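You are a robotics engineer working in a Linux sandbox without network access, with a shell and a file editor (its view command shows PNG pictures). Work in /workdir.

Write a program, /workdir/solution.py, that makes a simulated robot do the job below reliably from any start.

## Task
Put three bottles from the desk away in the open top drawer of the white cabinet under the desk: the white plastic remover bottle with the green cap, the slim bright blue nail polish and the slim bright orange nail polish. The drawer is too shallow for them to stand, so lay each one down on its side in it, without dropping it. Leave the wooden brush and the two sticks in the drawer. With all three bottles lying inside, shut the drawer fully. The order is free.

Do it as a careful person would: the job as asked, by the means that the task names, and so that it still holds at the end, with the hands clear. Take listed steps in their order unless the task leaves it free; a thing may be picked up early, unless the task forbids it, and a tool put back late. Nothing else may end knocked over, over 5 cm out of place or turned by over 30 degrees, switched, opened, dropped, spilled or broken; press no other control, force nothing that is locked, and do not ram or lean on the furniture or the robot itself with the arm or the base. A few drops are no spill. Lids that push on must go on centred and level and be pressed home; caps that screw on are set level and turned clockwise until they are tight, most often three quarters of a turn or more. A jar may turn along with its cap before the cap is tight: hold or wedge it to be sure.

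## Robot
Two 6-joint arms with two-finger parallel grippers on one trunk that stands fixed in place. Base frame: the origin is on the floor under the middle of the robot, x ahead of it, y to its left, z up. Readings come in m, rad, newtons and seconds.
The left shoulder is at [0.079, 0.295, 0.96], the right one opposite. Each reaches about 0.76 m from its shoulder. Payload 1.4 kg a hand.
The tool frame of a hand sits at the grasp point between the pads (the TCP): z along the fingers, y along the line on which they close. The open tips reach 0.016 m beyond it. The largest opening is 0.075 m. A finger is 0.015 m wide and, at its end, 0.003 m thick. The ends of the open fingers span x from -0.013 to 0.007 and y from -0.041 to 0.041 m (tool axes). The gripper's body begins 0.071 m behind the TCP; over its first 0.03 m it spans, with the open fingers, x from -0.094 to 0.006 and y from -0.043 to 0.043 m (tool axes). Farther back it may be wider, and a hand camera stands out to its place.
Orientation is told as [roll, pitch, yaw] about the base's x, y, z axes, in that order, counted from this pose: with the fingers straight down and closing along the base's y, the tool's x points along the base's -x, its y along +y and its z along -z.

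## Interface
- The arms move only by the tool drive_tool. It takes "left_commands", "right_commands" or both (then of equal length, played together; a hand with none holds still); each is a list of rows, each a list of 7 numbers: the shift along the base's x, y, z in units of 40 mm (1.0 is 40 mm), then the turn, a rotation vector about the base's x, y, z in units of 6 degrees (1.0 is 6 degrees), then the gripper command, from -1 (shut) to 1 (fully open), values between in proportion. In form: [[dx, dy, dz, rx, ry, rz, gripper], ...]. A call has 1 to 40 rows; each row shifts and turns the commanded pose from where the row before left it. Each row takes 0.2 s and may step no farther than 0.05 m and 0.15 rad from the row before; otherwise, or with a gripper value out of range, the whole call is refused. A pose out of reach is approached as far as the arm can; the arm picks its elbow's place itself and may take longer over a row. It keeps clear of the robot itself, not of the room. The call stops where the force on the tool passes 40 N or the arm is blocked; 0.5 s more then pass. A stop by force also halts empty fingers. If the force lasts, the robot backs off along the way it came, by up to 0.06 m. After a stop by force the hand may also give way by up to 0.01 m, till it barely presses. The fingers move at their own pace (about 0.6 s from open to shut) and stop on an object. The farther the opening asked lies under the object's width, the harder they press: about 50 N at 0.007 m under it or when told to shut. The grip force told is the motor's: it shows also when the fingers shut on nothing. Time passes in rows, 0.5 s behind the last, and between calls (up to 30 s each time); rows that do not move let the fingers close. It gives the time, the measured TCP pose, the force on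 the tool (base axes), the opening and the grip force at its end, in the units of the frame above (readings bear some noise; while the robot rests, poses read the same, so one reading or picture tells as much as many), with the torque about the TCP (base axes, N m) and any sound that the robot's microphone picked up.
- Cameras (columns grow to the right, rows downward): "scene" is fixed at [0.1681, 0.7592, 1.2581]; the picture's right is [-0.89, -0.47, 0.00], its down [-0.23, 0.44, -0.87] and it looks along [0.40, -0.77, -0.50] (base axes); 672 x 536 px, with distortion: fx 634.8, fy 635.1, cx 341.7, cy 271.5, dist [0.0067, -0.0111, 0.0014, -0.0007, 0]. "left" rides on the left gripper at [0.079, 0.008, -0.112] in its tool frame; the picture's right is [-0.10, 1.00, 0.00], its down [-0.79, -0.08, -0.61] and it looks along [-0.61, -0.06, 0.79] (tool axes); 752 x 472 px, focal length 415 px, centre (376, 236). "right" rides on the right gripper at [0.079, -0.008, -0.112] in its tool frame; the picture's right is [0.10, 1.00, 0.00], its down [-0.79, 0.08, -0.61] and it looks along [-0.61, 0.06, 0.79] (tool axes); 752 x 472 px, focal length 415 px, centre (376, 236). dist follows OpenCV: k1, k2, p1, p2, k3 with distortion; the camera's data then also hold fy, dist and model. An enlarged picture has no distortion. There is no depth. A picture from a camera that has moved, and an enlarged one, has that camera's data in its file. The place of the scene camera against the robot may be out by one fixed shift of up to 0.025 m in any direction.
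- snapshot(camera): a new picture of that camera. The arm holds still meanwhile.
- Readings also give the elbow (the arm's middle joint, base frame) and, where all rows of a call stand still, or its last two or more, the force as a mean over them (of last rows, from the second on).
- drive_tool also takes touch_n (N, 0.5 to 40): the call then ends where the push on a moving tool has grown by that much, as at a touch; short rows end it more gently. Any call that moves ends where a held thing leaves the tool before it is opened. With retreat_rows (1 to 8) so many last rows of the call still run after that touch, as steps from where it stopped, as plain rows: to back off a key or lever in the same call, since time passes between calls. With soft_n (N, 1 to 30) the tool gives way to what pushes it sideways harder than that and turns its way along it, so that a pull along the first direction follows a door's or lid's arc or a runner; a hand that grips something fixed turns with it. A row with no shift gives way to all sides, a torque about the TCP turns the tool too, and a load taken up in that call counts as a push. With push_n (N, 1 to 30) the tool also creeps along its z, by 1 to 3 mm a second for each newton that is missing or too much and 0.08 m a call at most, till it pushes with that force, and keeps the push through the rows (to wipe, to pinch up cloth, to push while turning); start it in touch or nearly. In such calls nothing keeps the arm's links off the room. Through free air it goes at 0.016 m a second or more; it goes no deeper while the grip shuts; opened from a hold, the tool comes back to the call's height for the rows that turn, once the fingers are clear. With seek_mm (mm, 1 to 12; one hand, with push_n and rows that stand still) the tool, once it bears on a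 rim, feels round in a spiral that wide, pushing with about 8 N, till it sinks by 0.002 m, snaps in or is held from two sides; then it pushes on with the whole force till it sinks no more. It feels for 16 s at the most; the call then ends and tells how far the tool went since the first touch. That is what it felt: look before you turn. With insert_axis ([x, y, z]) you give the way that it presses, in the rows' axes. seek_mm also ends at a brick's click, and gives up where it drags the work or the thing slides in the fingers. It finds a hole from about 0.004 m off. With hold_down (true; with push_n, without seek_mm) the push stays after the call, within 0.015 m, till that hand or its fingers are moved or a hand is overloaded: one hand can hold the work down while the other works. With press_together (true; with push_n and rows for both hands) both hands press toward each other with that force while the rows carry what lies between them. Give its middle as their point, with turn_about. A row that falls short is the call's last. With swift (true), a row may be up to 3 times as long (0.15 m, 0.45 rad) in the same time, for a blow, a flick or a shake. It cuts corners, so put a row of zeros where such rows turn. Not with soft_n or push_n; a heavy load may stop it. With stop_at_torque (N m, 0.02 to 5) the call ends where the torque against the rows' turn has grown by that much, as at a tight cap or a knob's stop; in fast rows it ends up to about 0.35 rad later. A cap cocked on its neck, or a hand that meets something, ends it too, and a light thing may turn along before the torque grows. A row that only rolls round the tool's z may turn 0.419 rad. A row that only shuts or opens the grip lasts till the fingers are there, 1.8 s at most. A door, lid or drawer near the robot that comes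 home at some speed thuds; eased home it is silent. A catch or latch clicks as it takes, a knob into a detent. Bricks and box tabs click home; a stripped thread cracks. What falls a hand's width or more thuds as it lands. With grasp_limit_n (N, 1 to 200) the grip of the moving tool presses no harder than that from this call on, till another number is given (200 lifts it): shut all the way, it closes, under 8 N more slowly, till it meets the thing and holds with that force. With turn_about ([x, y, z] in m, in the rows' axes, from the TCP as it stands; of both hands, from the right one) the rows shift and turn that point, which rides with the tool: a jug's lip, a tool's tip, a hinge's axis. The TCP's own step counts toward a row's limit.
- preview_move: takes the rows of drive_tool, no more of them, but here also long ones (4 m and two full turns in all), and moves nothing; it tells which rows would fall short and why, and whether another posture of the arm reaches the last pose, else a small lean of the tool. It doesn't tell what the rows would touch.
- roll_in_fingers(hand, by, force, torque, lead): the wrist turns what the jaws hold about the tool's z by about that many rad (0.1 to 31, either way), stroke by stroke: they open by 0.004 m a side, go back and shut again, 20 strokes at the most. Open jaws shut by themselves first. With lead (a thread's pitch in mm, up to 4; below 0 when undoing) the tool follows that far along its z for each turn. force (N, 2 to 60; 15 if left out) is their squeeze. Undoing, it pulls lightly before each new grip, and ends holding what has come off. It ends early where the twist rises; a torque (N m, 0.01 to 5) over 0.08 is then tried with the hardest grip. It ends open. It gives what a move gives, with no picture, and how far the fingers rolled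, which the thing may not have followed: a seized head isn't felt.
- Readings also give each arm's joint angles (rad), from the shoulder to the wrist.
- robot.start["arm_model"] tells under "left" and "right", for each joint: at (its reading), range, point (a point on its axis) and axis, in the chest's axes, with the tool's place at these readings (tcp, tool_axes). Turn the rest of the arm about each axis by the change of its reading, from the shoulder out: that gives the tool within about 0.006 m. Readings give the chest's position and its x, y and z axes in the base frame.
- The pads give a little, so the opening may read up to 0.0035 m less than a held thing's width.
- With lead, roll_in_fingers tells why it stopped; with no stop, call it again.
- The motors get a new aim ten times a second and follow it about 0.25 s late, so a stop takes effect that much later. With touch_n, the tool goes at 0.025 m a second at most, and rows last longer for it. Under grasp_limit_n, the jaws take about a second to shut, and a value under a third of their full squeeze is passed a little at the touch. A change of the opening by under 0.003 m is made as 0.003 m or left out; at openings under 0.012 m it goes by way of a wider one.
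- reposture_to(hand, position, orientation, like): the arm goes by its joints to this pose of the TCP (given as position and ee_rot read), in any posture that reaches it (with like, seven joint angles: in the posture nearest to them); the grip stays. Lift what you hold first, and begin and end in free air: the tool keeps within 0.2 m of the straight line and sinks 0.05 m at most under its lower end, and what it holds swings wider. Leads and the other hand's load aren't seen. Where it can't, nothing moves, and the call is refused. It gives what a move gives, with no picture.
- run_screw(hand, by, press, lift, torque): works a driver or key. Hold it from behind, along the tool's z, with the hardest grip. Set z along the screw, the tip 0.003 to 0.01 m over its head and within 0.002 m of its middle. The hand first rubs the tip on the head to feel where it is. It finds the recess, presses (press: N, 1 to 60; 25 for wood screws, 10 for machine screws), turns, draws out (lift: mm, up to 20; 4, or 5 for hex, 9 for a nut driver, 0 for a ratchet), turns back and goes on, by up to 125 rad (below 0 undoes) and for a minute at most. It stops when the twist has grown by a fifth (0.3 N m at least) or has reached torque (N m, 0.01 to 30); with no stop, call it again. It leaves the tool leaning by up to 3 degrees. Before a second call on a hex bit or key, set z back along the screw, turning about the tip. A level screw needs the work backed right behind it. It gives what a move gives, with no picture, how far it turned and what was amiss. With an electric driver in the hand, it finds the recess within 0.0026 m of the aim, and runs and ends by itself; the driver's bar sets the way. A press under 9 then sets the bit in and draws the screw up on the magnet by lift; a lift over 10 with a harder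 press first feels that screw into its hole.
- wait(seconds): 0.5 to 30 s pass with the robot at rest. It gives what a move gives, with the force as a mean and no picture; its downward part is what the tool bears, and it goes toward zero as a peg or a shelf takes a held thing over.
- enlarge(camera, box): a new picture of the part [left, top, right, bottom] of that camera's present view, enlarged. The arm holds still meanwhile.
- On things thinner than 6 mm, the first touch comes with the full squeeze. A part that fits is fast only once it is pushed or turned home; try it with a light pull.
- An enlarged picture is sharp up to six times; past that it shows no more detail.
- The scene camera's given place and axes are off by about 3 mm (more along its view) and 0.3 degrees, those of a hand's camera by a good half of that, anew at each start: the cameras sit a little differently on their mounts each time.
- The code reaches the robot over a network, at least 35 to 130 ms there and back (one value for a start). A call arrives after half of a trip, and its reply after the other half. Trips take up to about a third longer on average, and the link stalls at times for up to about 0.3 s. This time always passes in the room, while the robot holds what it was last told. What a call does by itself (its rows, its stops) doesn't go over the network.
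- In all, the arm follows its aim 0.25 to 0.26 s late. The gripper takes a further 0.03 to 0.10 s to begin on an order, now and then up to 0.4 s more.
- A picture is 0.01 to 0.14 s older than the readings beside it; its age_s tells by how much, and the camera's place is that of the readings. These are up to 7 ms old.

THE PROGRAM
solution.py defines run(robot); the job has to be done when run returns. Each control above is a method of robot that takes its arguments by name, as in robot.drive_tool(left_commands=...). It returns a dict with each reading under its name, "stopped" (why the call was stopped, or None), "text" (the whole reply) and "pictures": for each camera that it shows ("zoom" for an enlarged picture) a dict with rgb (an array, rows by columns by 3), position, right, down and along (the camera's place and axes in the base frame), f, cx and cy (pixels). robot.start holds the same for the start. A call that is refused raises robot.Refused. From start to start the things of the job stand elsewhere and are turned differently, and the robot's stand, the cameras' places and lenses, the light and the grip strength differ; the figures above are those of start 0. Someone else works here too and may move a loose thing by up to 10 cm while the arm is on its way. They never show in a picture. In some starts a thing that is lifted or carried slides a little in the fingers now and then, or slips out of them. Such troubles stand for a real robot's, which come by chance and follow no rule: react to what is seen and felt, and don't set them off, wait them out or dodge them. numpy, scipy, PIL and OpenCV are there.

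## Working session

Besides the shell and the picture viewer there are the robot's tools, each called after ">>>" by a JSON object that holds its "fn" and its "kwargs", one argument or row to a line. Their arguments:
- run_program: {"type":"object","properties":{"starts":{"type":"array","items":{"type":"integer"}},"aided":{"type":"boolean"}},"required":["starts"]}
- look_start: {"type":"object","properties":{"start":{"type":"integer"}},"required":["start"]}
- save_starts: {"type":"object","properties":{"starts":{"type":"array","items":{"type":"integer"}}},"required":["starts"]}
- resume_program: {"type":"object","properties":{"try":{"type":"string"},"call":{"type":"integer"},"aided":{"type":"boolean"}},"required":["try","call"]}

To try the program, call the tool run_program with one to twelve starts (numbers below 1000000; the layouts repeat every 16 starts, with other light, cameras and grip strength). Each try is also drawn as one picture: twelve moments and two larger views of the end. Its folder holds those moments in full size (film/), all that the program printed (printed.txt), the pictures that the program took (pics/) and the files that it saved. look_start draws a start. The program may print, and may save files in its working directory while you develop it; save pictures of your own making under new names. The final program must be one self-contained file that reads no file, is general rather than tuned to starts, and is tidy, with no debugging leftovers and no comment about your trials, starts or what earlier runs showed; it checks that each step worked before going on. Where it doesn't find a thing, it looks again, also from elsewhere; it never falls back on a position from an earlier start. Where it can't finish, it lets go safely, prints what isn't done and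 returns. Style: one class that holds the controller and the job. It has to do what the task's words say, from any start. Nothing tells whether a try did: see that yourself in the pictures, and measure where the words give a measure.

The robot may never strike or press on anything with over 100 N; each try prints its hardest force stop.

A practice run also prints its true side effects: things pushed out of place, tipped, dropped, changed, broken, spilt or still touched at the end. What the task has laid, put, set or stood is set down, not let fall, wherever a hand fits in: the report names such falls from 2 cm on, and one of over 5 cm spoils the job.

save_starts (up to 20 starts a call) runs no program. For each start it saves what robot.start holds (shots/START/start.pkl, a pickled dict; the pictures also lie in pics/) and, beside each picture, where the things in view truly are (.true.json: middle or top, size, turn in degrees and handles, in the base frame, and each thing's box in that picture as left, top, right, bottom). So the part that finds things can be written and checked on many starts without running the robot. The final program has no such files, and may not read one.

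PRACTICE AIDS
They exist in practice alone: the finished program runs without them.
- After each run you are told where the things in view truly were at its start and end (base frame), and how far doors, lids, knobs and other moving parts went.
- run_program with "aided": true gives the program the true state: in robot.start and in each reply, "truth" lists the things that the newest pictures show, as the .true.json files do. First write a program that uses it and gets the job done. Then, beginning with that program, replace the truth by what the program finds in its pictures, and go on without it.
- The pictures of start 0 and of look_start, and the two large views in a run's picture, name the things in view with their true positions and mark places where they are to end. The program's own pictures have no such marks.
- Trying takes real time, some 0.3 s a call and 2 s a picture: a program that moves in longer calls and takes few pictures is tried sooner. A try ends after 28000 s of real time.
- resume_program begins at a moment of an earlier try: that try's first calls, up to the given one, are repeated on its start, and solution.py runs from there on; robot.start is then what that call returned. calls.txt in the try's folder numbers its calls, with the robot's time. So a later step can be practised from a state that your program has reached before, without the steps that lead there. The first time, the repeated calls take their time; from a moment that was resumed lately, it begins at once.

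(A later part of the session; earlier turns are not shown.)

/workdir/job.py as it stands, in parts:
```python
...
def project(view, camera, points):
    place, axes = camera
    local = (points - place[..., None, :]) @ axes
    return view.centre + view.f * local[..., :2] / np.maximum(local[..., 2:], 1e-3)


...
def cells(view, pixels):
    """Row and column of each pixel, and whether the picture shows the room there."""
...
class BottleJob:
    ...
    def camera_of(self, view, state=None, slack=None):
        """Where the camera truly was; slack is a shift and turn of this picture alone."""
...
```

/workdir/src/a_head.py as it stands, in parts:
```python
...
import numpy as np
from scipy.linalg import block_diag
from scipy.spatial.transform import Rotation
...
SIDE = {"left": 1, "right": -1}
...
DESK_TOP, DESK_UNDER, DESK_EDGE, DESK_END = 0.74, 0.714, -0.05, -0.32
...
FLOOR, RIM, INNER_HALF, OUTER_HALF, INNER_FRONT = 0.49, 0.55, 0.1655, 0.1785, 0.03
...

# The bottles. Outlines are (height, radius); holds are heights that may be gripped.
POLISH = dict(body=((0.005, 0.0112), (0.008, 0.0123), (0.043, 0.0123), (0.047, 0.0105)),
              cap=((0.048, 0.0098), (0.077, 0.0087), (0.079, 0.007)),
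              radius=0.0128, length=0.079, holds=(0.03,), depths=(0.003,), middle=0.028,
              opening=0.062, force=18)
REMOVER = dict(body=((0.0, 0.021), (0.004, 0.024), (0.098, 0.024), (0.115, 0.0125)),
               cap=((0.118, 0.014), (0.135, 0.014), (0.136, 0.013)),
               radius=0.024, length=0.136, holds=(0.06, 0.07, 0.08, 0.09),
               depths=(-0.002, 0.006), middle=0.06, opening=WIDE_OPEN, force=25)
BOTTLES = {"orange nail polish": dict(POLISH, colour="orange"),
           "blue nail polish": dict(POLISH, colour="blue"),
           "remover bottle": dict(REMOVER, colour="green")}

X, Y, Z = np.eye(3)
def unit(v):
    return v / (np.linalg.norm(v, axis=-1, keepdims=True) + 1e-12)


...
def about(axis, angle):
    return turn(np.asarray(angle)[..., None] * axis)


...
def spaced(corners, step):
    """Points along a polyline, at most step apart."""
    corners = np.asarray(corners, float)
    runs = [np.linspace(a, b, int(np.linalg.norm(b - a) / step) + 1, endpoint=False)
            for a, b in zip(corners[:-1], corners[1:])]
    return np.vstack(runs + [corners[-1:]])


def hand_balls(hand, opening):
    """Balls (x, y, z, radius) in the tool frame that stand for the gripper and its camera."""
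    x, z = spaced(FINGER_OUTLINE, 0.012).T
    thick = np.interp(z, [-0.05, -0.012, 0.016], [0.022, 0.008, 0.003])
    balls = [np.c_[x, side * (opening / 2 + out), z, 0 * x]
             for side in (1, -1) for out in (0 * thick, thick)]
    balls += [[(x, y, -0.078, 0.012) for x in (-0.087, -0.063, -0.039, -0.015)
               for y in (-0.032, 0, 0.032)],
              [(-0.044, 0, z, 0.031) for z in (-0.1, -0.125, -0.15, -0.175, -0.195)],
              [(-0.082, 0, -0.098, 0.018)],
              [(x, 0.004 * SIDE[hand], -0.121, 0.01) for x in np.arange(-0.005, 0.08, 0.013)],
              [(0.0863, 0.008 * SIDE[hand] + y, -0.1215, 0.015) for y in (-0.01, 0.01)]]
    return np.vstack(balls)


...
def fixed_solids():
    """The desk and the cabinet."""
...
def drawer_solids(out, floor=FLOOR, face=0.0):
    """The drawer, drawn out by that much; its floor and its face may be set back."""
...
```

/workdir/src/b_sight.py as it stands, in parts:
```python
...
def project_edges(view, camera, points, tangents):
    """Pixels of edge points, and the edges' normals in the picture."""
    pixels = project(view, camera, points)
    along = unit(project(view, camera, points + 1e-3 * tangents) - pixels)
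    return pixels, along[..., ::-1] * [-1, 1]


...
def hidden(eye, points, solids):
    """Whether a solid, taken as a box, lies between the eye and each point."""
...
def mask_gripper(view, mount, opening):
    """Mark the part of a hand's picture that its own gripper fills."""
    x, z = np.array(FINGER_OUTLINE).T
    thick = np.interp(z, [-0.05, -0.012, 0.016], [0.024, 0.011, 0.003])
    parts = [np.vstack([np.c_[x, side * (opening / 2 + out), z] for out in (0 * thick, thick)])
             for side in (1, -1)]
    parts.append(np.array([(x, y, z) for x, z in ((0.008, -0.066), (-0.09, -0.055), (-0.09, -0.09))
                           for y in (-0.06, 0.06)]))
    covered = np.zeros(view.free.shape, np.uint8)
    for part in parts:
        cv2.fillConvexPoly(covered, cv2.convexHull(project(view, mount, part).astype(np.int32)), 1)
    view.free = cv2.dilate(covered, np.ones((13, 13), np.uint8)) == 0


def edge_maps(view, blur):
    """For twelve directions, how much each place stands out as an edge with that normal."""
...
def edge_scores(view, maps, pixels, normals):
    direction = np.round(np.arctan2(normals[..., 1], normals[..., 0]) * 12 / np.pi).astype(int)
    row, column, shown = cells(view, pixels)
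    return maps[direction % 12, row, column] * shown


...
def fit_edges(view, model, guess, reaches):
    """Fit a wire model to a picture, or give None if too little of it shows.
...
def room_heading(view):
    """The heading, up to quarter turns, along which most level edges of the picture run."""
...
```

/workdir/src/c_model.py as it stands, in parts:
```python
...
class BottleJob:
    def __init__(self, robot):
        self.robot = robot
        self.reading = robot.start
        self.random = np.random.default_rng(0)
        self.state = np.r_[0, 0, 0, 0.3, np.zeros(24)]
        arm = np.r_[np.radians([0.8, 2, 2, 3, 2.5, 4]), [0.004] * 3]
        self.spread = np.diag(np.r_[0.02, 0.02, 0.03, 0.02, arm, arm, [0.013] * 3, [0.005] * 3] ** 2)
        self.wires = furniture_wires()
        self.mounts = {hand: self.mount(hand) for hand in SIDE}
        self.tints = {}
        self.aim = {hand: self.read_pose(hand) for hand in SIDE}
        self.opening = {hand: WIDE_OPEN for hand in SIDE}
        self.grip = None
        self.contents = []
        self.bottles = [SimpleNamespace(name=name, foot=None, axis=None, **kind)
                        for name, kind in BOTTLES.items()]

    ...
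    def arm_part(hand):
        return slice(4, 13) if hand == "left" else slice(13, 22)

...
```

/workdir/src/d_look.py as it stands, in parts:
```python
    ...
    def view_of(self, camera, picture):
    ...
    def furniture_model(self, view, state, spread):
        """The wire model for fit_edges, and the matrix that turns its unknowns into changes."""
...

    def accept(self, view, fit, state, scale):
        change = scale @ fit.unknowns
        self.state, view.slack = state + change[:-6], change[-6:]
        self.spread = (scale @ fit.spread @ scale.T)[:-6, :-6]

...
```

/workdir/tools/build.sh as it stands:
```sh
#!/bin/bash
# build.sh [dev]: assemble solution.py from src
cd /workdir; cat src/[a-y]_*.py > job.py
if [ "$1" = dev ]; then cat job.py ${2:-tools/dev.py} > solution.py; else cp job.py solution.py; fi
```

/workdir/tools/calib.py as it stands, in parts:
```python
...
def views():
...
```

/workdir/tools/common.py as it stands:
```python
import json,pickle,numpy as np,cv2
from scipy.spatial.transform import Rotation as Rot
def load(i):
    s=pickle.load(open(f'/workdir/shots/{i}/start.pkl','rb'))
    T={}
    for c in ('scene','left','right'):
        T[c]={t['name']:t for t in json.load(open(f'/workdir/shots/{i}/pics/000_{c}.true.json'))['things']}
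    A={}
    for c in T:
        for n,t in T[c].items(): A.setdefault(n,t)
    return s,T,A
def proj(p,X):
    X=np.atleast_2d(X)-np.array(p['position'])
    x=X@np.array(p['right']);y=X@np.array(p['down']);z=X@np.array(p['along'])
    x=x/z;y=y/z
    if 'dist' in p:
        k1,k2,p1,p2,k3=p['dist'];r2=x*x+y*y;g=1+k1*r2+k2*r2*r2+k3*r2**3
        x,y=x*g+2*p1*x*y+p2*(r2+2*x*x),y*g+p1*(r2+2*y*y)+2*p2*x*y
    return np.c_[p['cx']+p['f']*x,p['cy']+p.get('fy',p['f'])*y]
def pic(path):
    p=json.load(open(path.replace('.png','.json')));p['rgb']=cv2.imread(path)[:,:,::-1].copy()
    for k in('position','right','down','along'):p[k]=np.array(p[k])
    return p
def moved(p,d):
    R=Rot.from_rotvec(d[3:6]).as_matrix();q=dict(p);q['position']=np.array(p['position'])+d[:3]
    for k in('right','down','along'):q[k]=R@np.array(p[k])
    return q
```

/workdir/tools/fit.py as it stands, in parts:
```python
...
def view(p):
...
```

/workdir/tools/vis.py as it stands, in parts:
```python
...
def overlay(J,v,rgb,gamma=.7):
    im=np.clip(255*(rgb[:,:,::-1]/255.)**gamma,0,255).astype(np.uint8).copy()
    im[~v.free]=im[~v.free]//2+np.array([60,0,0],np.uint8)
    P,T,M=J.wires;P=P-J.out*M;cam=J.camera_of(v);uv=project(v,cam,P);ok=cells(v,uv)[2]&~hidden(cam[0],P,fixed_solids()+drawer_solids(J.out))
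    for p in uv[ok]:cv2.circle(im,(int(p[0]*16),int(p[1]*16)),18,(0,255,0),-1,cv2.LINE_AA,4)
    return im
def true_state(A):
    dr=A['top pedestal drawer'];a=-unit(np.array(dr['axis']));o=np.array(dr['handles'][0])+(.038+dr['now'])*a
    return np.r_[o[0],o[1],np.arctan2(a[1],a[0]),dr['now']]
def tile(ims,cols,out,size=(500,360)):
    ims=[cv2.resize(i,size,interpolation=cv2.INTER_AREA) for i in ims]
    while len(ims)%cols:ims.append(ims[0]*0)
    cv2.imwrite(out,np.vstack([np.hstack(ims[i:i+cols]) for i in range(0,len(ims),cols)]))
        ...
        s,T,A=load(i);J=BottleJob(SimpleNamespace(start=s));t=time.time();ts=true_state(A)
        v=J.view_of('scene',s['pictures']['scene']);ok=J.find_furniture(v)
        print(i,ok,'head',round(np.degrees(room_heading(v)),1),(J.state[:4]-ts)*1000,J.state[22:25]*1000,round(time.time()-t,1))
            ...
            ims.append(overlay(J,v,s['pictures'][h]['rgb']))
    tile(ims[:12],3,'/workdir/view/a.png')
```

View /workdir/view/a.png

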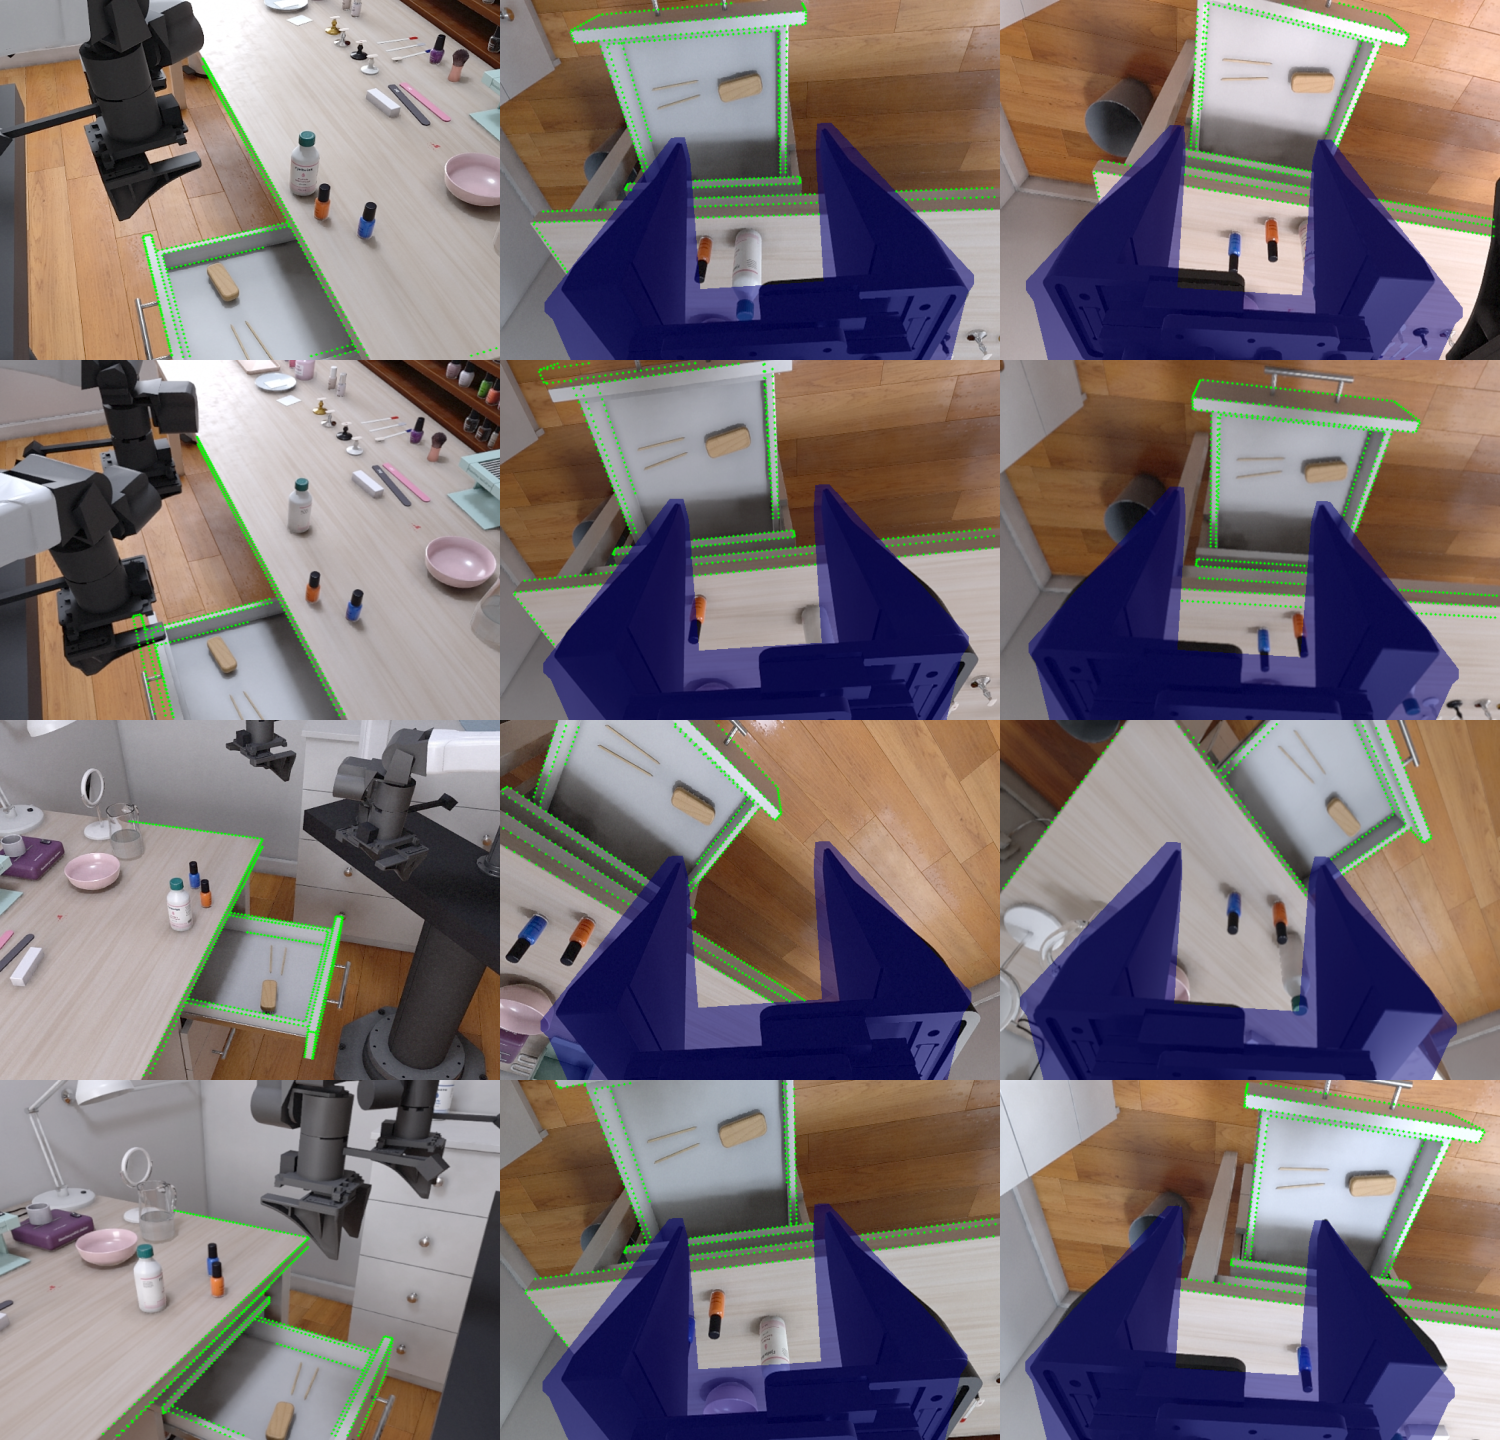

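```bash
cd /workdir && python3 - <<'E'
p='/workdir/src/d_look.py';s=open(p).read()
a=s.index("    def accept(");
s=s[:a]+'''    def rough_place(self, view):
        """Search a scene picture for the desk and the open drawer, wherever they stand."""
        maps, (points, tangents, moving) = edge_maps(view, 3), self.wires
        step, heading, peaks = 0.01, room_heading(view), []
        xs, ys = np.arange(0.1, 0.85, step), np.arange(-0.6, 0.6, step)
        for yaw in heading - np.pi / 2 * np.flatnonzero(np.abs(heading - [0, np.pi / 2]) < 1.1):
            back = about(Z, -yaw)
            for sink in np.arange(-2, 3) * step:
                eye = back @ (view.place + sink * Z)
                fixed, drawer = (np.array([edge_scores(view, maps, *project_edges(
                    view, (eye - np.c_[x + 0 * ys, ys, 0 * ys], back @ view.axes),
                    points[part][::3], tangents[part][::3])).sum(axis=1) for x in xs])
                    for part in (moving[:, 0] == 0, moving[:, 0] == 1))
                for steps_out in range(20, 42):
                    total = fixed[steps_out:] + drawer[:-steps_out]
                    i, j = np.unravel_index(total.argmax(), total.shape)
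                    x, y, _ = back.T @ [xs[i + steps_out], ys[j], 0]
                    peaks.append((total[i, j], x, y, yaw, steps_out * step))
        return max(peaks)[1:]

    def register(self, view):
        """Improve the state by the furniture's edges in a picture; gives the fit's merit, or 0."""
        spread = self.spread.copy()
        if view.camera in SIDE:
            part = self.arm_part(view.camera)
            spread[part, part] += np.diag(np.r_[[0.001] * 3, [0.003] * 3, [0.0008] * 3] ** 2)
        model, scale = self.furniture_model(view, self.state, spread)
        maps, still = edge_maps(view, 3), np.zeros((1, len(scale)))
        camera, points, tangents, solids = model(still[0])
        shown = np.flatnonzero(~hidden(camera[0], points, solids))[::2]
        guesses = np.vstack([still, 1.2 * self.random.normal(size=(2500, len(scale)))])
        for width in (0.4, 0.2, 0.1, 0):
            camera, points = model(guesses)[:2]
            edges = project_edges(view, camera, points[:, shown], tangents[shown])
            best = guesses[np.argsort(-edge_scores(view, maps, *edges).sum(axis=1))[:16]]
            noise = self.random.normal(size=(50, *best.shape))
            guesses = np.vstack([best, (best + width * noise).reshape(-1, len(scale))])
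        fits = [fit_edges(view, model, guess, (8, 5, 3, 2, 2)) for guess in (still[0], *best[::4])]
        fit = max(filter(None, fits), key=lambda fit: fit.merit, default=None)
        self.last_fit = fit
        least_share = 0.55 if view.camera in SIDE else 0.3
        if not fit or fit.hits < 40 or fit.share < least_share or fit.hits - fit.merit > 20:
            return 0
        change = scale @ fit.unknowns
        self.state, view.slack = self.state + change[:-6], change[-6:]
        self.spread = (scale @ fit.spread @ scale.T)[:-6, :-6]
        return fit.merit

    def find_furniture(self, views):
        """Set the state from a picture of each camera; tells whether all of them fitted."""
        arm = np.r_[np.radians([0.8, 2, 2, 3, 2.5, 4]), [0.004] * 3]
        spread = np.diag(np.r_[0.02, 0.02, 0.015, 0.025, arm, arm, [0.013] * 3, [0.005] * 3] ** 2)
        state, tries = np.r_[self.rough_place(views["scene"]), np.zeros(24)], []
        for order in (("left", "right", "scene"), ("right", "left", "scene"),
                      ("scene", "left", "right")):
            self.state, self.spread = state, spread
            merits = [self.register(views[camera]) for camera in order]
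            tries.append((sum(merits), all(merits), self.state, self.spread))
        self.tries = tries
        _, fitted, self.state, self.spread = max(tries, key=lambda entry: entry[0])
        return fitted
'''
open(p,'w').write(s)
p='/workdir/src/c_model.py';s=open(p).read()
a=s.index("        self.state = np.r_[0, 0, 0, 0.3");b=s.index("        self.wires")
s=s[:a]+"        self.state, self.spread = np.zeros(28), None\n"+s[b:]
open(p,'w').write(s)
p='/workdir/src/b_sight.py';s=open(p).read()
s=s.replace("((0.008, -0.066), (-0.09, -0.055), (-0.09, -0.09))","((0.008, -0.064), (-0.09, -0.035), (-0.09, -0.09))")
open(p,'w').write(s)
p='/workdir/tools/vis.py';s=open(p).read()
a=s.index("        v=J.view_of('scene'");b=s.index("    tile(ims[:12]")
s=s[:a]+'''        V={c:J.view_of(c,s['pictures'][c]) for c in('scene','left','right')};ok=J.find_furniture(V)
        print(i,ok,(J.state[:4]-ts)*1000,J.state[22:25]*1000,[round(t[0]) for t in J.tries],[round(t[2][3]*1000) for t in J.tries],round(time.time()-t,1),flush=True)
        for c in V:ims.append(overlay(J,V[c],s['pictures'][c]['rgb']))
'''+s[b:]
open(p,'w').write(s)
E
tools/build.sh && export OMP_NUM_THREADS=1 OPENBLAS_NUM_THREADS=1; (python3 tools/vis.py $(seq 8 15) > /tmp/b.txt &  python3 tools/vis.py 2 7 0 1 3 4 5 6; wait; cat /tmp/b.txt)
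```

```text
2 True [10.1 -2.6 -1.1 -0.3] [  0.3  -4.6 -12.9] [1110, 1113, 1111] [299, 300, 300] 10.4
7 True [ 2.1  0.3  7.  -1. ] [  3.   15.3 -13.6] [1047, 1046, 1047] [299, 298, 299] 8.8
0 True [-1.4  0.9 -2.  -0.4] [  4.7   1.  -10.2] [1128, 1129, 1128] [300, 300, 300] 8.0
1 True [-10.3  -4.2  -0.3  -0.6] [-12.1   4.3 -19.5] [943, 1089, 1088] [292, 299, 300] 8.5
3 True [ 1.   2.1 -0.4  0.4] [ -3.4  -5.7 -10.7] [1110, 1229, 1228] [306, 300, 301] 9.2
4 True [-4.6 -0.5 -0.4 -0.7] [  1.1 -10.  -13.2] [1219, 1217, 1216] [299, 299, 300] 8.6
5 True [7.3 7.5 0.6 0.2] [  4.   -7.1 -16.7] [906, 905, 906] [300, 300, 300] 11.4
6 True [-2.1 -1.   2.2 -0.6] [  6.5   1.2 -14.3] [1034, 1034, 1035] [299, 300, 299] 8.8
8 True [ 7.3 -4.8  0.2 -1.4] [-0.9  3.4 -7.1] [1232, 1178, 1233] [298, 299, 299] 11.2
9 False [-12.7 365.1   2.1 -10.2] [-13.4 -15.8  19.2] [293, 467, 293] [278, 290, 278] 8.5
10 True [ 3.3 -1.4  0.9 -1.2] [ 10.2  -6.9 -10.1] [947, 957, 912] [298, 299, 300] 7.7
11 True [-3.   2.3  2.3 -0.5] [ -4.9  -9.6 -11.1] [1191, 1191, 1191] [299, 299, 300] 8.7
12 True [-7.5 -3.3  1.7 -0.4] [ -4.9  -4.1 -10.5] [1086, 1087, 1085] [300, 300, 300] 8.5
13 True [ 1.4 -1.2  0.8  0.3] [  7.9 -10.5 -13.8] [1161, 1161, 1160] [300, 300, 301] 8.6
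14 True [3.3 4.9 2.  0.1] [  6.5  -9.1 -15.1] [1148, 1150, 1151] [299, 300, 300] 9.0
15 True [ 5.9  2.5 -3.3 -0. ] [-3.1 -6.5 -9.6] [1183, 1184, 1184] [299, 300, 300] 10.0
```

>>> {"fn": "save_starts", "kwargs": {
  "starts": [16,17,18,19,20,21,22,23,24,25,26,27,28,29,30,31]
}}

```text
shots/16: start.pkl, pics/000_scene.true.json, pics/000_right.true.json, pics/000_left.true.json
shots/17: start.pkl, pics/000_scene.true.json, pics/000_right.true.json, pics/000_left.true.json
shots/18: start.pkl, pics/000_scene.true.json, pics/000_right.true.json, pics/000_left.true.json
shots/19: start.pkl, pics/000_scene.true.json, pics/000_right.true.json, pics/000_left.true.json
shots/20: start.pkl, pics/000_scene.true.json, pics/000_right.true.json, pics/000_left.true.json
shots/21: start.pkl, pics/000_scene.true.json, pics/000_right.true.json, pics/000_left.true.json
shots/22: start.pkl, pics/000_scene.true.json, pics/000_right.true.json, pics/000_left.true.json
shots/23: start.pkl, pics/000_scene.true.json, pics/000_right.true.json, pics/000_left.true.json
shots/24: start.pkl, pics/000_scene.true.json, pics/000_right.true.json, pics/000_left.true.json
shots/25: start.pkl, pics/000_scene.true.json, pics/000_right.true.json, pics/000_left.true.json
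shots/26: start.pkl, pics/000_scene.true.json, pics/000_right.true.json, pics/000_left.true.json
shots/27: start.pkl, pics/000_scene.true.json, pics/000_right.true.json, pics/000_left.true.json
shots/28: start.pkl, pics/000_scene.true.json, pics/000_right.true.json, pics/000_left.true.json
shots/29: start.pkl, pics/000_scene.true.json, pics/000_right.true.json, pics/000_left.true.json
shots/30: start.pkl, pics/000_scene.true.json, pics/000_right.true.json, pics/000_left.true.json
shots/31: start.pkl, pics/000_scene.true.json, pics/000_right.true.json, pics/000_left.true.json
```

```bash
cd /workdir && python3 - <<'E'
p='/workdir/src/d_look.py';s=open(p).read()
s=s.replace('''    def rough_place(self, view):
        """Search a scene picture for the desk and the open drawer, wherever they stand."""''','''    def rough_places(self, view):
        """Search a scene picture for the desk and the open drawer; the likeliest come first."""''')
s=s.replace('''                    i, j = np.unravel_index(total.argmax(), total.shape)
                    x, y, _ = back.T @ [xs[i + steps_out], ys[j], 0]
                    peaks.append((total[i, j], x, y, yaw, steps_out * step))
        return max(peaks)[1:]
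''','''                    for i, j in zip(*np.nonzero(total == maximum_filter(total, 11))):
                        x, y, _ = back.T @ [xs[i + steps_out], ys[j], 0]
                        peaks.append((total[i, j], x, y, yaw, steps_out * step))
        places = []
        for peak in np.array(sorted(peaks, reverse=True)[:500]):
            if all(np.abs(peak[1:] - place).max() > 0.045 for place in places):
                places.append(peak[1:])
        return places[:6]
''')
a=s.index("        state, tries = np.r_[self.rough_place")
s=s[:a]+'''        for place in self.rough_places(views["scene"]):
            tries = []
            for order in (("left", "right", "scene"), ("right", "left", "scene"),
                          ("scene", "left", "right")):
                self.state, self.spread = np.r_[place, np.zeros(24)], spread
                merits = [self.register(views[camera]) for camera in order]
                tries.append((all(merits) * sum(merits), self.state, self.spread))
            self.tries = tries
            merit, self.state, self.spread = max(tries, key=lambda entry: entry[0])
            if merit:
                return True
        return False
'''
open(p,'w').write(s)
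p='/workdir/tools/vis.py';s=open(p).read()
s=s.replace("t[2][3]","t[1][3]")
open(p,'w').write(s)
E
grep -q maximum_filter src/a_head.py || sed -i 's/^from scipy.linalg import block_diag/from scipy.linalg import block_diag\nfrom scipy.ndimage import maximum_filter/' src/a_head.py
tools/build.sh && export OMP_NUM_THREADS=1 OPENBLAS_NUM_THREADS=1; (python3 tools/vis.py $(seq 24 31) > /tmp/b.txt &  python3 tools/vis.py 9 $(seq 16 23); wait; cat /tmp/b.txt)
```

```text
9 True [-0.9  2.2  1.   0.9] [ 3.1 -8.3 -9.8] [1004, 1151, 1153] [289, 300, 301] 18.4
16 True [ 2.5  2.7 -4.1 -0. ] [ -0.3  -3.8 -20. ] [1141, 1142, 1142] [300, 300, 300] 10.9
17 True [-6.9 -0.1 -0.3 -0.2] [ -3.5  -3.9 -16.1] [1090, 1089, 1090] [300, 300, 300] 10.5
18 True [ 8.8 -1.   2.7 -0.3] [  8.7 -12.  -10.6] [1141, 1142, 1140] [300, 300, 300] 9.9
19 True [-2.1  5.9  3.4 -0.2] [  3.2  -8.5 -10.7] [1116, 1148, 1144] [297, 300, 300] 10.1
20 True [-2.1 -0.8  0.4 -1. ] [ -4.2  -5.5 -10.1] [1135, 1136, 1134] [299, 299, 299] 9.8
21 True [ 3.6 -0.8 -1.6 -0.1] [12.9 -2.  -9.4] [829, 840, 840] [299, 300, 300] 11.0
22 True [ 1.1 -5.9 -4.4 -0.7] [ -2.5  -3.6 -10.5] [1278, 1111, 1278] [299, 288, 299] 8.2
23 True [-0.2 -4.4 -1.6 -0.7] [  3.    5.9 -14. ] [1105, 1105, 1102] [299, 299, 300] 7.9
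24 True [ 3.5  2.4 -2.5 -0.5] [  7.1  -2.2 -17.6] [940, 832, 950] [299, 263, 299] 10.5
25 True [-3.4 -2.8 -1.9 -0.7] [ -2.7   8.1 -13.5] [1076, 1075, 1076] [299, 299, 299] 8.7
26 True [10.1  4.2  4.3 -0.2] [10.4 -7.5 -7.5] [1071, 858, 1073] [300, 274, 300] 9.2
27 True [-5.5  6.1  5.6 -0.4] [-6.8 -2.1 -8.3] [1209, 1209, 1207] [300, 300, 300] 9.6
28 True [-1.2 -4.2 -2.5  0.5] [-12.   -6.8 -13.7] [1185, 1184, 1209] [300, 300, 300] 10.8
29 True [ 1.5 -2.4 -3.9 -0.5] [-0.2 -8.2 -8.8] [1210, 1210, 1204] [300, 299, 300] 8.5
30 True [ 0.7 -3.1 -0.4 -0.8] [-2.8  9.3 -8.6] [955, 1052, 1049] [302, 299, 299] 8.1
31 True [ 5.5  2.  -6.1  0.6] [  3.5 -10.5 -11. ] [1132, 1133, 1136] [300, 300, 301] 8.6
```

```bash
cd /workdir && cat > tools/cache.py <<'E'
from vis import *
import os
def cached(i):
    s,T,A=load(i);J=BottleJob(SimpleNamespace(start=s));V={c:J.view_of(c,s['pictures'][c]) for c in('scene','left','right')}
    f=f'/workdir/view/state{i}.pkl'
    if not os.path.exists(f):
        J.find_furniture(V);pickle.dump((J.state,J.spread),open(f,'wb'))
    J.state,J.spread=pickle.load(open(f,'rb'))
    ts=true_state(A);back=about(Z,-ts[2])
    tf={n:back@(np.array(t['centre'])-[ts[0],ts[1],0]) for n,t in A.items() if 'centre' in t}
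    return J,V,s,tf,A
if __name__=='__main__':
    for i in map(int,sys.argv[1:]):cached(i)
E
export OMP_NUM_THREADS=1 OPENBLAS_NUM_THREADS=1; (python3 tools/cache.py $(seq 0 15) & python3 tools/cache.py $(seq 16 31); wait)
cat > /tmp/col.py <<'E'
import sys;sys.path.insert(0,'/workdir/tools')
from cache import *
np.set_printoptions(precision=2,suppress=True,linewidth=220)
rows={}
for i in range(32):
    J,V,s,tf,A=cached(i)
    for c,v in V.items():
        cam=J.camera_of(v)
        def col(P,solids=()):
            P=np.array(P,float).reshape(-1,3);r,cc,ok=cells(v,project(v,cam,P));ok=ok&~hidden(cam[0],P,list(solids))
            return np.median(v.colours[r[ok],cc[ok]],0) if ok.any() else None
        g=np.array([(x,y,FLOOR+.001) for x in np.arange(-.26,-.12,.01) for y in np.arange(-.15,.15,.01)])
        w=col(g,fixed_solids()+drawer_solids(.3))
        if w is None:print('no floor',i,c);continue
        def add(n,x):
            if x is not None:rows.setdefault(n,[]).append(np.r_[x-w,i,c=='scene'])
        rows.setdefault('white',[]).append(np.r_[w,i,c=='scene'])
        add('desk',col([(x,y,DESK_TOP) for x in np.arange(-.04,.2,.01) for y in np.arange(-.2,.3,.01)]))
        add('floor',col([(x,y,0) for x in np.arange(-.5,-.1,.02) for y in np.arange(.4,.8,.02)],fixed_solids()+drawer_solids(.3)))
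        for n,k,hs in(('orange','tangerine nail polish',(.015,.025,.035)),('blue','cobalt nail polish',(.015,.025,.035)),('cap','cobalt nail polish',(.06,.065,.07)),('green','polish remover bottle',(.126,.13,.134)),('body','polish remover bottle',(.03,.06,.09,.1))):
            if k in tf:add(n,col([(*tf[k][:2],DESK_TOP+h) for h in hs]))
        if 'nail brush' in tf:add('brush',col(tf['nail brush']+[0,0,.01],fixed_solids()))
for n,r in rows.items():
    r=np.array(r);print(n,len(r));print(np.percentile(r[:,:3],[0,5,15,50,85,95,100],axis=0).T)
E
python3 /tmp/col.py
```

```text
white 96
[[ 4.98  5.04  5.08  5.15  5.23  5.27  5.41]
 [-0.18 -0.16 -0.14 -0.11 -0.06 -0.03  0.18]
 [-0.06 -0.03 -0.03 -0.02 -0.01 -0.   -0.  ]]
desk 96
[[-0.15 -0.09 -0.08 -0.02  0.05  0.08  0.09]
 [ 0.14  0.15  0.16  0.17  0.17  0.18  0.18]
 [-0.01 -0.01 -0.01 -0.   -0.   -0.   -0.  ]]
orange 65
[[-1.1  -1.07 -1.01 -0.9  -0.54 -0.41 -0.35]
 [ 1.22  1.32  1.37  1.47  1.53  1.56  1.61]
 [-0.13 -0.11 -0.1  -0.06  0.02  0.03  0.04]]
blue 62
[[-1.62 -1.16 -1.11 -1.01 -0.75 -0.61 -0.58]
 [-1.4  -1.33 -1.24 -1.11 -1.03 -0.95 -0.09]
 [-0.15 -0.13 -0.12 -0.08 -0.03  0.01  0.03]]
cap 41
[[-1.96 -1.9  -1.87 -1.8  -1.67 -1.64 -1.39]
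 [-0.02  0.    0.02  0.07  0.1   0.12  0.15]
 [-0.12 -0.06 -0.05 -0.03 -0.01  0.    0.02]]
green 32
[[-1.43 -1.26 -1.18 -0.7  -0.55 -0.5  -0.44]
 [-0.99 -0.89 -0.77 -0.5  -0.4  -0.23 -0.11]
 [ 0.08  0.13  0.21  0.28  0.38  0.44  0.48]]
body 43
[[-0.47 -0.4  -0.34 -0.2   0.3   0.35  0.39]
 [ 0.02  0.03  0.04  0.11  0.14  0.17  0.17]
 [-0.02 -0.01 -0.01 -0.    0.    0.01  0.01]]
floor 81
[[-0.56 -0.44 -0.4  -0.35 -0.29 -0.23 -0.07]
 [ 0.06  0.52  0.64  0.71  0.78  0.8   0.82]
 [-0.02 -0.01 -0.01  0.    0.01  0.02  0.02]]
```

```bash
cd /workdir && cat >> src/b_sight.py <<'E'


def paint_maps(view, white):
    """For each paint, how well every place of the picture matches it, from 0 to 1."""
    light, warm, green = cv2.split(view.colours - white.astype(np.float32))

    def ramp(value, low, high):
        return np.clip((value - low) / (high - low), 0, 1)

    return {"orange": ramp(warm, 0.75, 1.1),
            "blue": ramp(warm, -0.35, -0.7) * ramp(green, 0.18, 0.08),
            "green": ramp(green, 0.08, 0.18) * ramp(warm, -0.1, -0.25),
            "black": ramp(light, -0.9, -1.3) * ramp(np.abs(warm), 0.6, 0.35),
            "white": ramp(light, -1.2, -0.8) * ramp(np.abs(warm - 0.1), 0.4, 0.25),
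            "wood": ramp(warm, 0.2, 0.4) * ramp(warm, 1.15, 0.95)}


def surface(foot, axis, eye, height, radius, angle):
    """Points on bottles and the outward ways there; angles count from the side facing the eye."""
    front = eye - foot
    front = unit(front - axis * (front * axis).sum(axis=-1, keepdims=True))
    outward = (np.cos(angle)[..., None] * front[..., None, :]
               + np.sin(angle)[..., None] * np.cross(axis, front)[..., None, :])
    middle = foot[..., None, :] + height[:, None] * axis[..., None, :]
    return middle + radius[:, None] * outward, outward


def bottle_wires(bottle, foot, axis, eye):
    """Points on the outlines of bottles as the eye sees them, and their tangents."""
    profile = np.vstack([spaced(part, 0.004) for part in (bottle.body, bottle.cap)])
    slope = unit(np.vstack([np.gradient(spaced(part, 0.004), axis=0)
                            for part in (bottle.body, bottle.cap)]))
    ahead = ((eye - foot) * axis).sum(axis=-1, keepdims=True)
    aside = np.linalg.norm(np.cross(eye - foot, axis), axis=-1, keepdims=True)
    grazing = np.arccos(np.minimum(profile[:, 1] / aside, 1))
    points, tangents = [], []
    for side in (1, -1):
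        line, outward = surface(foot, axis, eye, *profile.T, side * grazing)
        points.append(line)
        tangents.append(slope[:, :1] * axis[..., None, :] + slope[:, 1:] * outward)
    arc = np.linspace(-1, 1, 7)
    for (height, radius), far in ((bottle.body[0], ahead < 0), (bottle.cap[0], 0 * ahead),
                                  (bottle.cap[-1], ahead > bottle.length)):
        line, outward = surface(foot, axis, eye, height + 0 * arc, radius + 0 * arc, arc + np.pi * far)
        points.append(line)
        tangents.append(np.cross(axis[..., None, :], outward))
    return np.concatenate(points, axis=-2), np.concatenate(tangents, axis=-2)


def likeness(view, camera, bottle, foot, axis, solids):
    """How well the paints in the picture suit a bottle at each pose, from -1 to 1."""
    parts = {paint: part for paint, part in zip(bottle.paints, (bottle.body, bottle.cap))}
    probes = []
    for paint, part in parts.items():
        heights, radii = np.array(part).T
        height = heights[0] + np.repeat([0.15, 0.4, 0.6, 0.85], 3) * np.ptp(heights)
        radius, angle = np.interp(height, heights, radii), np.tile([-0.8, 0, 0.8], 4)
        probes.append((paint, 0.45 if paint == bottle.colour else 0.25, height, radius, angle))
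        if paint == bottle.colour:
            probes.append((paint, -0.3, height, radius + 0.006, np.tile([-1.57, 1.57], 6)))
    total = 0
    for paint, weight, *probe in probes:
        points = surface(foot, axis, camera[0], *probe)[0]
        row, column, shown = cells(view, project(view, camera, points))
        shown &= ~hidden(camera[0], points, solids)
        total = total + weight * ((2 * view.paints[paint][row, column] - 1) * shown).mean(axis=-1)
    return total
E
python3 - <<'E'
p='/workdir/src/a_head.py';s=open(p).read()
s=s.replace('''BOTTLES = {"orange nail polish": dict(POLISH, colour="orange"),
           "blue nail polish": dict(POLISH, colour="blue"),
           "remover bottle": dict(REMOVER, colour="green")}''','''BOTTLES = {"orange nail polish": dict(POLISH, colour="orange", paints=("orange", "black")),
           "blue nail polish": dict(POLISH, colour="blue", paints=("blue", "black")),
           "remover bottle": dict(REMOVER, colour="green", paints=("white", "green"))}''')
s=s.replace("opening=0.062, force=18)","mark=0.026, opening=0.062, force=18)").replace("middle=0.06, opening","middle=0.06, mark=0.127, opening")
s=s.replace("# The bottles. Outlines are (height, radius); holds are heights that may be gripped.","# The bottles. Outlines are (height, radius); holds are heights that may be gripped; middle is\n# the height of the centre of mass, mark that of the coloured part.")
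open(p,'w').write(s)
E
cat >> src/d_look.py <<'E'

    # Finding the things.

    def paint(self, view):
        """Add the paint maps to a view. The drawer's floor serves as white."""
        if view.camera not in self.whites:
            camera = self.camera_of(view)
            points = level_grid((INNER_FRONT - self.out, -0.15), (-0.12, 0.15), FLOOR + 0.001, 0.01)
            row, column, shown = cells(view, project(view, camera, points))
            shown &= ~hidden(camera[0], points, fixed_solids() + drawer_solids(self.out))
            colours = view.colours[row[shown], column[shown]]
            colours = colours[colours[:, 0] > np.median(view.colours[..., 0]) - 0.3]
            self.whites[view.camera] = np.median(
                colours if len(colours) > 20 else view.colours[view.free], axis=0)
        view.paints = paint_maps(view, self.whites[view.camera])
        view.edges = edge_maps(view, 1.5)

    def screens(self):
        return fixed_solids()[:2] + fixed_solids()[3:4] + drawer_solids(self.out)[:4]

    def bottle_guesses(self, view, bottle):
        """Poses, standing or lying on the desk or in the drawer, that the bottle's colour allows."""
        camera = self.camera_of(view)
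        level = about(Z, np.radians(np.arange(0, 360, 15))) @ X
        feet, axes = [], []
        for low, high, support in (((DESK_EDGE, DESK_END), (0.33, 0.55), DESK_TOP),
                                   ((INNER_FRONT - self.out, -INNER_HALF), (0.1, INNER_HALF), FLOOR)):
            for height, ways in ((bottle.mark, Z[None]), (bottle.radius, level)):
                marks = level_grid(low, high, support + height, 0.004)
                row, column, shown = cells(view, project(view, camera, marks))
                marks = marks[shown & (view.paints[bottle.colour][row, column] > 0.5)]
                marks = marks[~hidden(camera[0], marks, self.screens())]
                marks = self.random.permutation(marks)[:12000 // len(ways)]
                feet.append((marks[:, None] - bottle.mark * ways).reshape(-1, 3))
                axes.append(np.tile(ways, (len(marks), 1)))
        return np.vstack(feet), np.vstack(axes)

    def fit_bottle(self, view, bottle, feet, axes):
        """The pose near one of these at which the picture shows the bottle, or None."""
        camera, screens = self.camera_of(view), self.screens()

        def rate(feet, axes):
            edges = project_edges(view, camera, *bottle_wires(bottle, feet, axes, camera[0]))
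            return (likeness(view, camera, bottle, feet, axes, screens)
                    + 2 * edge_scores(view, view.edges, *edges).mean(axis=-1))

        best = np.argsort(-likeness(view, camera, bottle, feet, axes, screens))[:1500]
        if not len(best):
            return None
        best = best[np.argsort(-rate(feet[best], axes[best]))[:12]]
        feet, axes = feet[best], axes[best]
        scale = np.where(axes[:, 2:] > 0.7, [0.006, 0.006, 0.003, 0.01, 0.01, 0.01],
                         [0.006, 0.006, 0.003, 0.15, 0.15, 0.06])

        def posed(unknowns, i):
            change = unknowns * scale[i]
            axis = unit(axes[i] + change[..., 3:])
            return feet[i] + change[..., :3] + bottle.mark * (axes[i] - axis), axis

        unknowns, origin = np.zeros((len(best), 6)), np.arange(len(best))
        for width in (0.7, 0.4, 0.2):
            noise = width * self.random.normal(size=(30, *unknowns.shape)) * (np.arange(30) > 0)[:, None, None]
            unknowns, origin = (unknowns + noise).reshape(-1, 6), np.tile(origin, 30)
            keep = np.argsort(0.01 * (unknowns ** 2).sum(axis=1) - rate(*posed(unknowns, origin)))[:12]
            unknowns, origin = unknowns[keep], origin[keep]
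        fit = fit_edges(view, lambda u: (camera, *bottle_wires(bottle, *posed(u, origin[0]), camera[0]),
                                         screens), unknowns[0], (3, 2, 2))
        if fit is None:
            return None
        foot, axis = posed(fit.unknowns, origin[0])
        return SimpleNamespace(foot=foot, axis=axis, hits=fit.hits, share=fit.share,
                               likeness=likeness(view, camera, bottle, foot, axis, screens))
E
python3 - <<'E'
p='/workdir/src/a_head.py';s=open(p).read()
s=s.replace('''def hand_balls(''','''def level_grid(low, high, height, step):
    x, y = np.meshgrid(*(np.arange(a, b, step) for a, b in zip(low, high)))
    return np.c_[x.ravel(), y.ravel(), np.full(x.size, height)]


def hand_balls(''')
open(p,'w').write(s)
E
sed -i 's/self.tints = {}/self.whites = {}/' src/c_model.py
cat > tools/bot.py <<'E'
from cache import *
NAMES={'orange nail polish':'tangerine nail polish','blue nail polish':'cobalt nail polish','remover bottle':'polish remover bottle'}
def drawb(im,J,v,b,f,col=(0,255,255)):
    cam=J.camera_of(v)
    for p in project(v,cam,bottle_wires(b,f.foot,f.axis,cam[0])[0]):cv2.circle(im,(int(p[0]*16),int(p[1]*16)),10,col,-1,cv2.LINE_AA,4)
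if __name__=='__main__':
  for i in map(int,sys.argv[1:]):
    J,V,s,tf,A=cached(i)
    for c,v in V.items():
        J.paint(v);o=f'{i:2d} {c[0]}';t=time.time()
        for b in J.bottles:
            f=J.fit_bottle(v,b,*J.bottle_guesses(v,b));tr=np.r_[tf[NAMES[b.name]][:2],DESK_TOP]
            o+=' | '+(f"{'S' if f.axis[2]>.7 else 'L'} l{f.likeness:5.2f} h{f.hits:3.0f} s{f.share:.2f} "+' '.join(f'{x:4.0f}' for x in (f.foot-tr)*1000) if f else ' '*33)
        print(o,round(time.time()-t,1),flush=True)
E
tools/build.sh && export OMP_NUM_THREADS=1 OPENBLAS_NUM_THREADS=1; (python3 tools/bot.py $(seq 8 15) > /tmp/b.txt &  python3 tools/bot.py $(seq 0 7); wait; cat /tmp/b.txt)
```

```text
 0 s | S l 0.94 h 38 s0.56    3   -5    0 | S l 0.35 h 35 s0.53    4   -8   -2 | S l 0.77 h 62 s0.67    1   -1   -1 0.6
 0 l | S l 0.78 h 42 s0.62    5   -1   -1 |                                   |                                   0.2
 0 r |                                   | L l 0.18 h  5 s0.33  -23  -13   13 |                                   0.1
 1 s | S l 0.90 h 44 s0.65    1   -4   -0 | S l 0.72 h 39 s0.58   -1   -3    0 | S l 0.78 h 50 s0.54   -1    2   -1 0.5
 1 l | S l 0.53 h 24 s0.63    6    0   -0 |                                   |                                   0.2
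 1 r |                                   | L l 0.30 h 10 s0.41  -29    1   13 |                                   0.1
 2 s | S l 0.85 h 44 s0.65    0    4   -1 | S l 0.77 h 40 s0.60    3    4   -1 | S l 0.87 h 56 s0.61    2    6   -1 0.5
 2 l | S l 0.50 h 32 s0.77    4   -3    0 |                                   |                                   0.2
 2 r | S l 0.67 h 35 s0.53    4    2   -0 | S l 0.75 h 38 s0.56    7    1   -1 |                                   0.3
 3 s | S l 0.67 h 38 s0.57    1    6   -1 | S l 0.58 h 35 s0.52    1    4   -1 | L l 0.97 h 36 s0.35  197  143   21 0.6
 3 l | S l 0.88 h 44 s0.65    4   -1   -0 | S l 0.43 h 22 s0.92    4   -3    0 |                                   0.3
 3 r |                                   | L l 0.68 h 36 s0.64   -9   -5   14 |                                   0.2
 4 s | S l 0.65 h 38 s0.56    3    3    0 | S l 0.72 h 37 s0.55    6    1   -0 | S l 0.89 h 42 s0.47   12    9   -3 0.6
 4 l | L l 0.07 h  3 s0.16  -32   11   13 |                                   |                                   0.1
 4 r |                                   |                                   |                                   0.0
 5 s | S l 0.88 h 43 s0.65    0   -5   -1 | S l 0.77 h 43 s0.64    0   -5   -0 | S l 0.90 h 55 s0.54    1   -3    0 0.5
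 5 l | S l 1.00 h 45 s0.68    7    1   -2 | S l 0.97 h 46 s0.68    6   -1   -0 | S l-0.08 h 15 s0.41  183  -22    1 0.4
 5 r | S l 0.58 h 32 s0.47    1   -4   -1 | S l 0.49 h 32 s0.47    2   -3   -1 | L l 0.58 h 16 s0.20   73  -20   25 0.4
 6 s | S l 0.88 h 39 s0.58   -0    7   -2 | S l 0.65 h 35 s0.52    1    4   -1 | S l 0.82 h 45 s0.49    2    7   -1 0.5
 6 l | L l 0.63 h 27 s0.45  -15    5   13 | L l 0.26 h 15 s0.48  -24   20   13 |                                   0.3
 6 r | L l 0.19 h 18 s0.57  -32   -6   13 | S l 0.63 h 23 s0.68    5    1    0 |                                   0.3
 7 s | S l 0.59 h 38 s0.56    0    5   -0 | S l 0.50 h 36 s0.53    1    5   -1 | L l 0.90 h 32 s0.32  119  230   25 0.4
 7 l | S l 0.46 h 25 s0.83    3   -3    0 |                                   |                                   0.1
 7 r | S l 0.47 h 24 s0.84    4    2    1 | L l 0.55 h 18 s0.47  -13    2   13 |                                   0.3
 8 s | S l 0.93 h 44 s0.66    4   -7   -2 | S l 0.39 h 39 s0.59    1   -3   -0 | S l 0.98 h 57 s0.56    3   -3    1 0.6
 8 l | S l 0.31 h 19 s0.81    1   -3   -0 |                                   |                                   0.1
 8 r | S l 0.69 h 36 s0.55    4    2   -0 | S l 0.90 h 34 s0.51    4    0    0 |                                   0.4
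 9 s | S l 0.97 h 47 s0.70    1    5   -1 | S l 0.84 h 42 s0.62    3    4   -0 | S l 0.77 h 46 s0.50    3    5   -1 0.5
 9 l |                                   |                                   |                                   0.0
 9 r |                                   | L l 0.63 h 22 s0.59  -12   -7   13 |                                   0.2
10 s | S l 0.95 h 40 s0.60    0   -3    1 | S l 0.72 h 35 s0.53   -0   -6   -0 | S l 0.96 h 40 s0.39    0   -3    0 0.5
10 l | S l 0.91 h 45 s0.70    4   -5   -0 | L l 0.17 h 37 s0.63   59  -58   13 |                                   0.3
10 r | S l 0.51 h 29 s0.88    4    2    1 | S l 0.61 h 32 s0.48    8    3   -2 |                                   0.3
11 s | S l 0.86 h 36 s0.54    3   -3    0 | S l 0.81 h 35 s0.52    3   -4   -0 | S l 1.00 h 51 s0.51    5   -2   -0 0.5
11 l | L l 0.45 h 43 s0.65   -7    3   14 |                                   |                                   0.2
11 r |                                   | L l 0.20 h  8 s0.40  -18   -3   12 |                                   0.1
12 s | S l 0.91 h 45 s0.67    2   -3   -1 | S l 0.79 h 38 s0.56    1   -4    0 | S l 0.92 h 54 s0.58    2   -2   -1 0.5
12 l | S l 0.72 h 28 s0.45    4   -1   -0 |                                   |                                   0.2
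12 r |                                   |                                   |                                   0.0
13 s | S l 0.65 h 42 s0.63    2    2    0 | S l 0.62 h 40 s0.59    1    4   -1 | S l 0.72 h 61 s0.61    3    7   -1 0.5
13 l | S l 0.36 h 18 s0.75    6   -4    0 |                                   |                                   0.2
13 r | L l 0.19 h  5 s0.29  -26  -16   13 | S l-0.19 h  3 s0.14  -31  -11    0 |                                   0.1
14 s | S l 0.63 h 43 s0.64    1   -2   -1 | S l 0.75 h 38 s0.57   -0   -3   -0 | S l 0.83 h 61 s0.60    0   -1    0 0.5
14 l | S l 0.70 h 36 s0.58    6   -1   -1 |                                   |                                   0.2
14 r | S l 0.56 h 30 s0.52    4    2    1 | L l 0.64 h 21 s0.48  -13    3   13 |                                   0.3
15 s | S l 1.00 h 42 s0.62    2    3   -0 | S l 0.92 h 41 s0.61    2    2   -0 | S l 0.90 h 41 s0.45    6    9   -2 0.5
15 l | S l 0.57 h 28 s0.70    3   -0    2 |                                   |                                   0.2
15 r |                                   | L l 0.44 h 13 s0.38  -29   -7   13 |                                   0.1
```

```bash
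cd /workdir && cat > /tmp/z.py <<'E'
import sys;sys.path.insert(0,'/workdir/tools')
from bot import *
ims=[]
for i,c in((5,'left'),(3,'left'),(9,'scene'),(12,'scene'),(3,'scene'),(7,'scene')):
    J,V,s,tf,A=cached(i);v=V[c];J.paint(v);cam=J.camera_of(v)
    for b in J.bottles:
        tr=np.r_[tf[NAMES[b.name]][:2],DESK_TOP];f=J.fit_bottle(v,b,*J.bottle_guesses(v,b))
        if not f or f.likeness<.5:continue
        ctr=project(v,cam,(f.foot+f.axis*b.length/2)[None])[0];R=60;k=5
        M=np.array([[k,0,-k*(ctr[0]-R/2)],[0,k,-k*(ctr[1]-R)]])
        im=cv2.warpAffine(s['pictures'][c]['rgb'][:,:,::-1].copy(),M,(R*k,2*R*k),flags=cv2.INTER_CUBIC)
        for foot,axis,col in((f.foot,f.axis,(0,255,0)),(tr,Z,(0,0,255))):
            for p in project(v,cam,bottle_wires(b,foot,axis,cam[0])[0]):
                p=M@[*p,1];cv2.circle(im,(int(p[0]),int(p[1])),1,col,-1)
        ims.append(im)
tile(ims[:18],6,'/workdir/view/a.png',(260,520))
E
python3 /tmp/z.py
```

```text
(no output)
```

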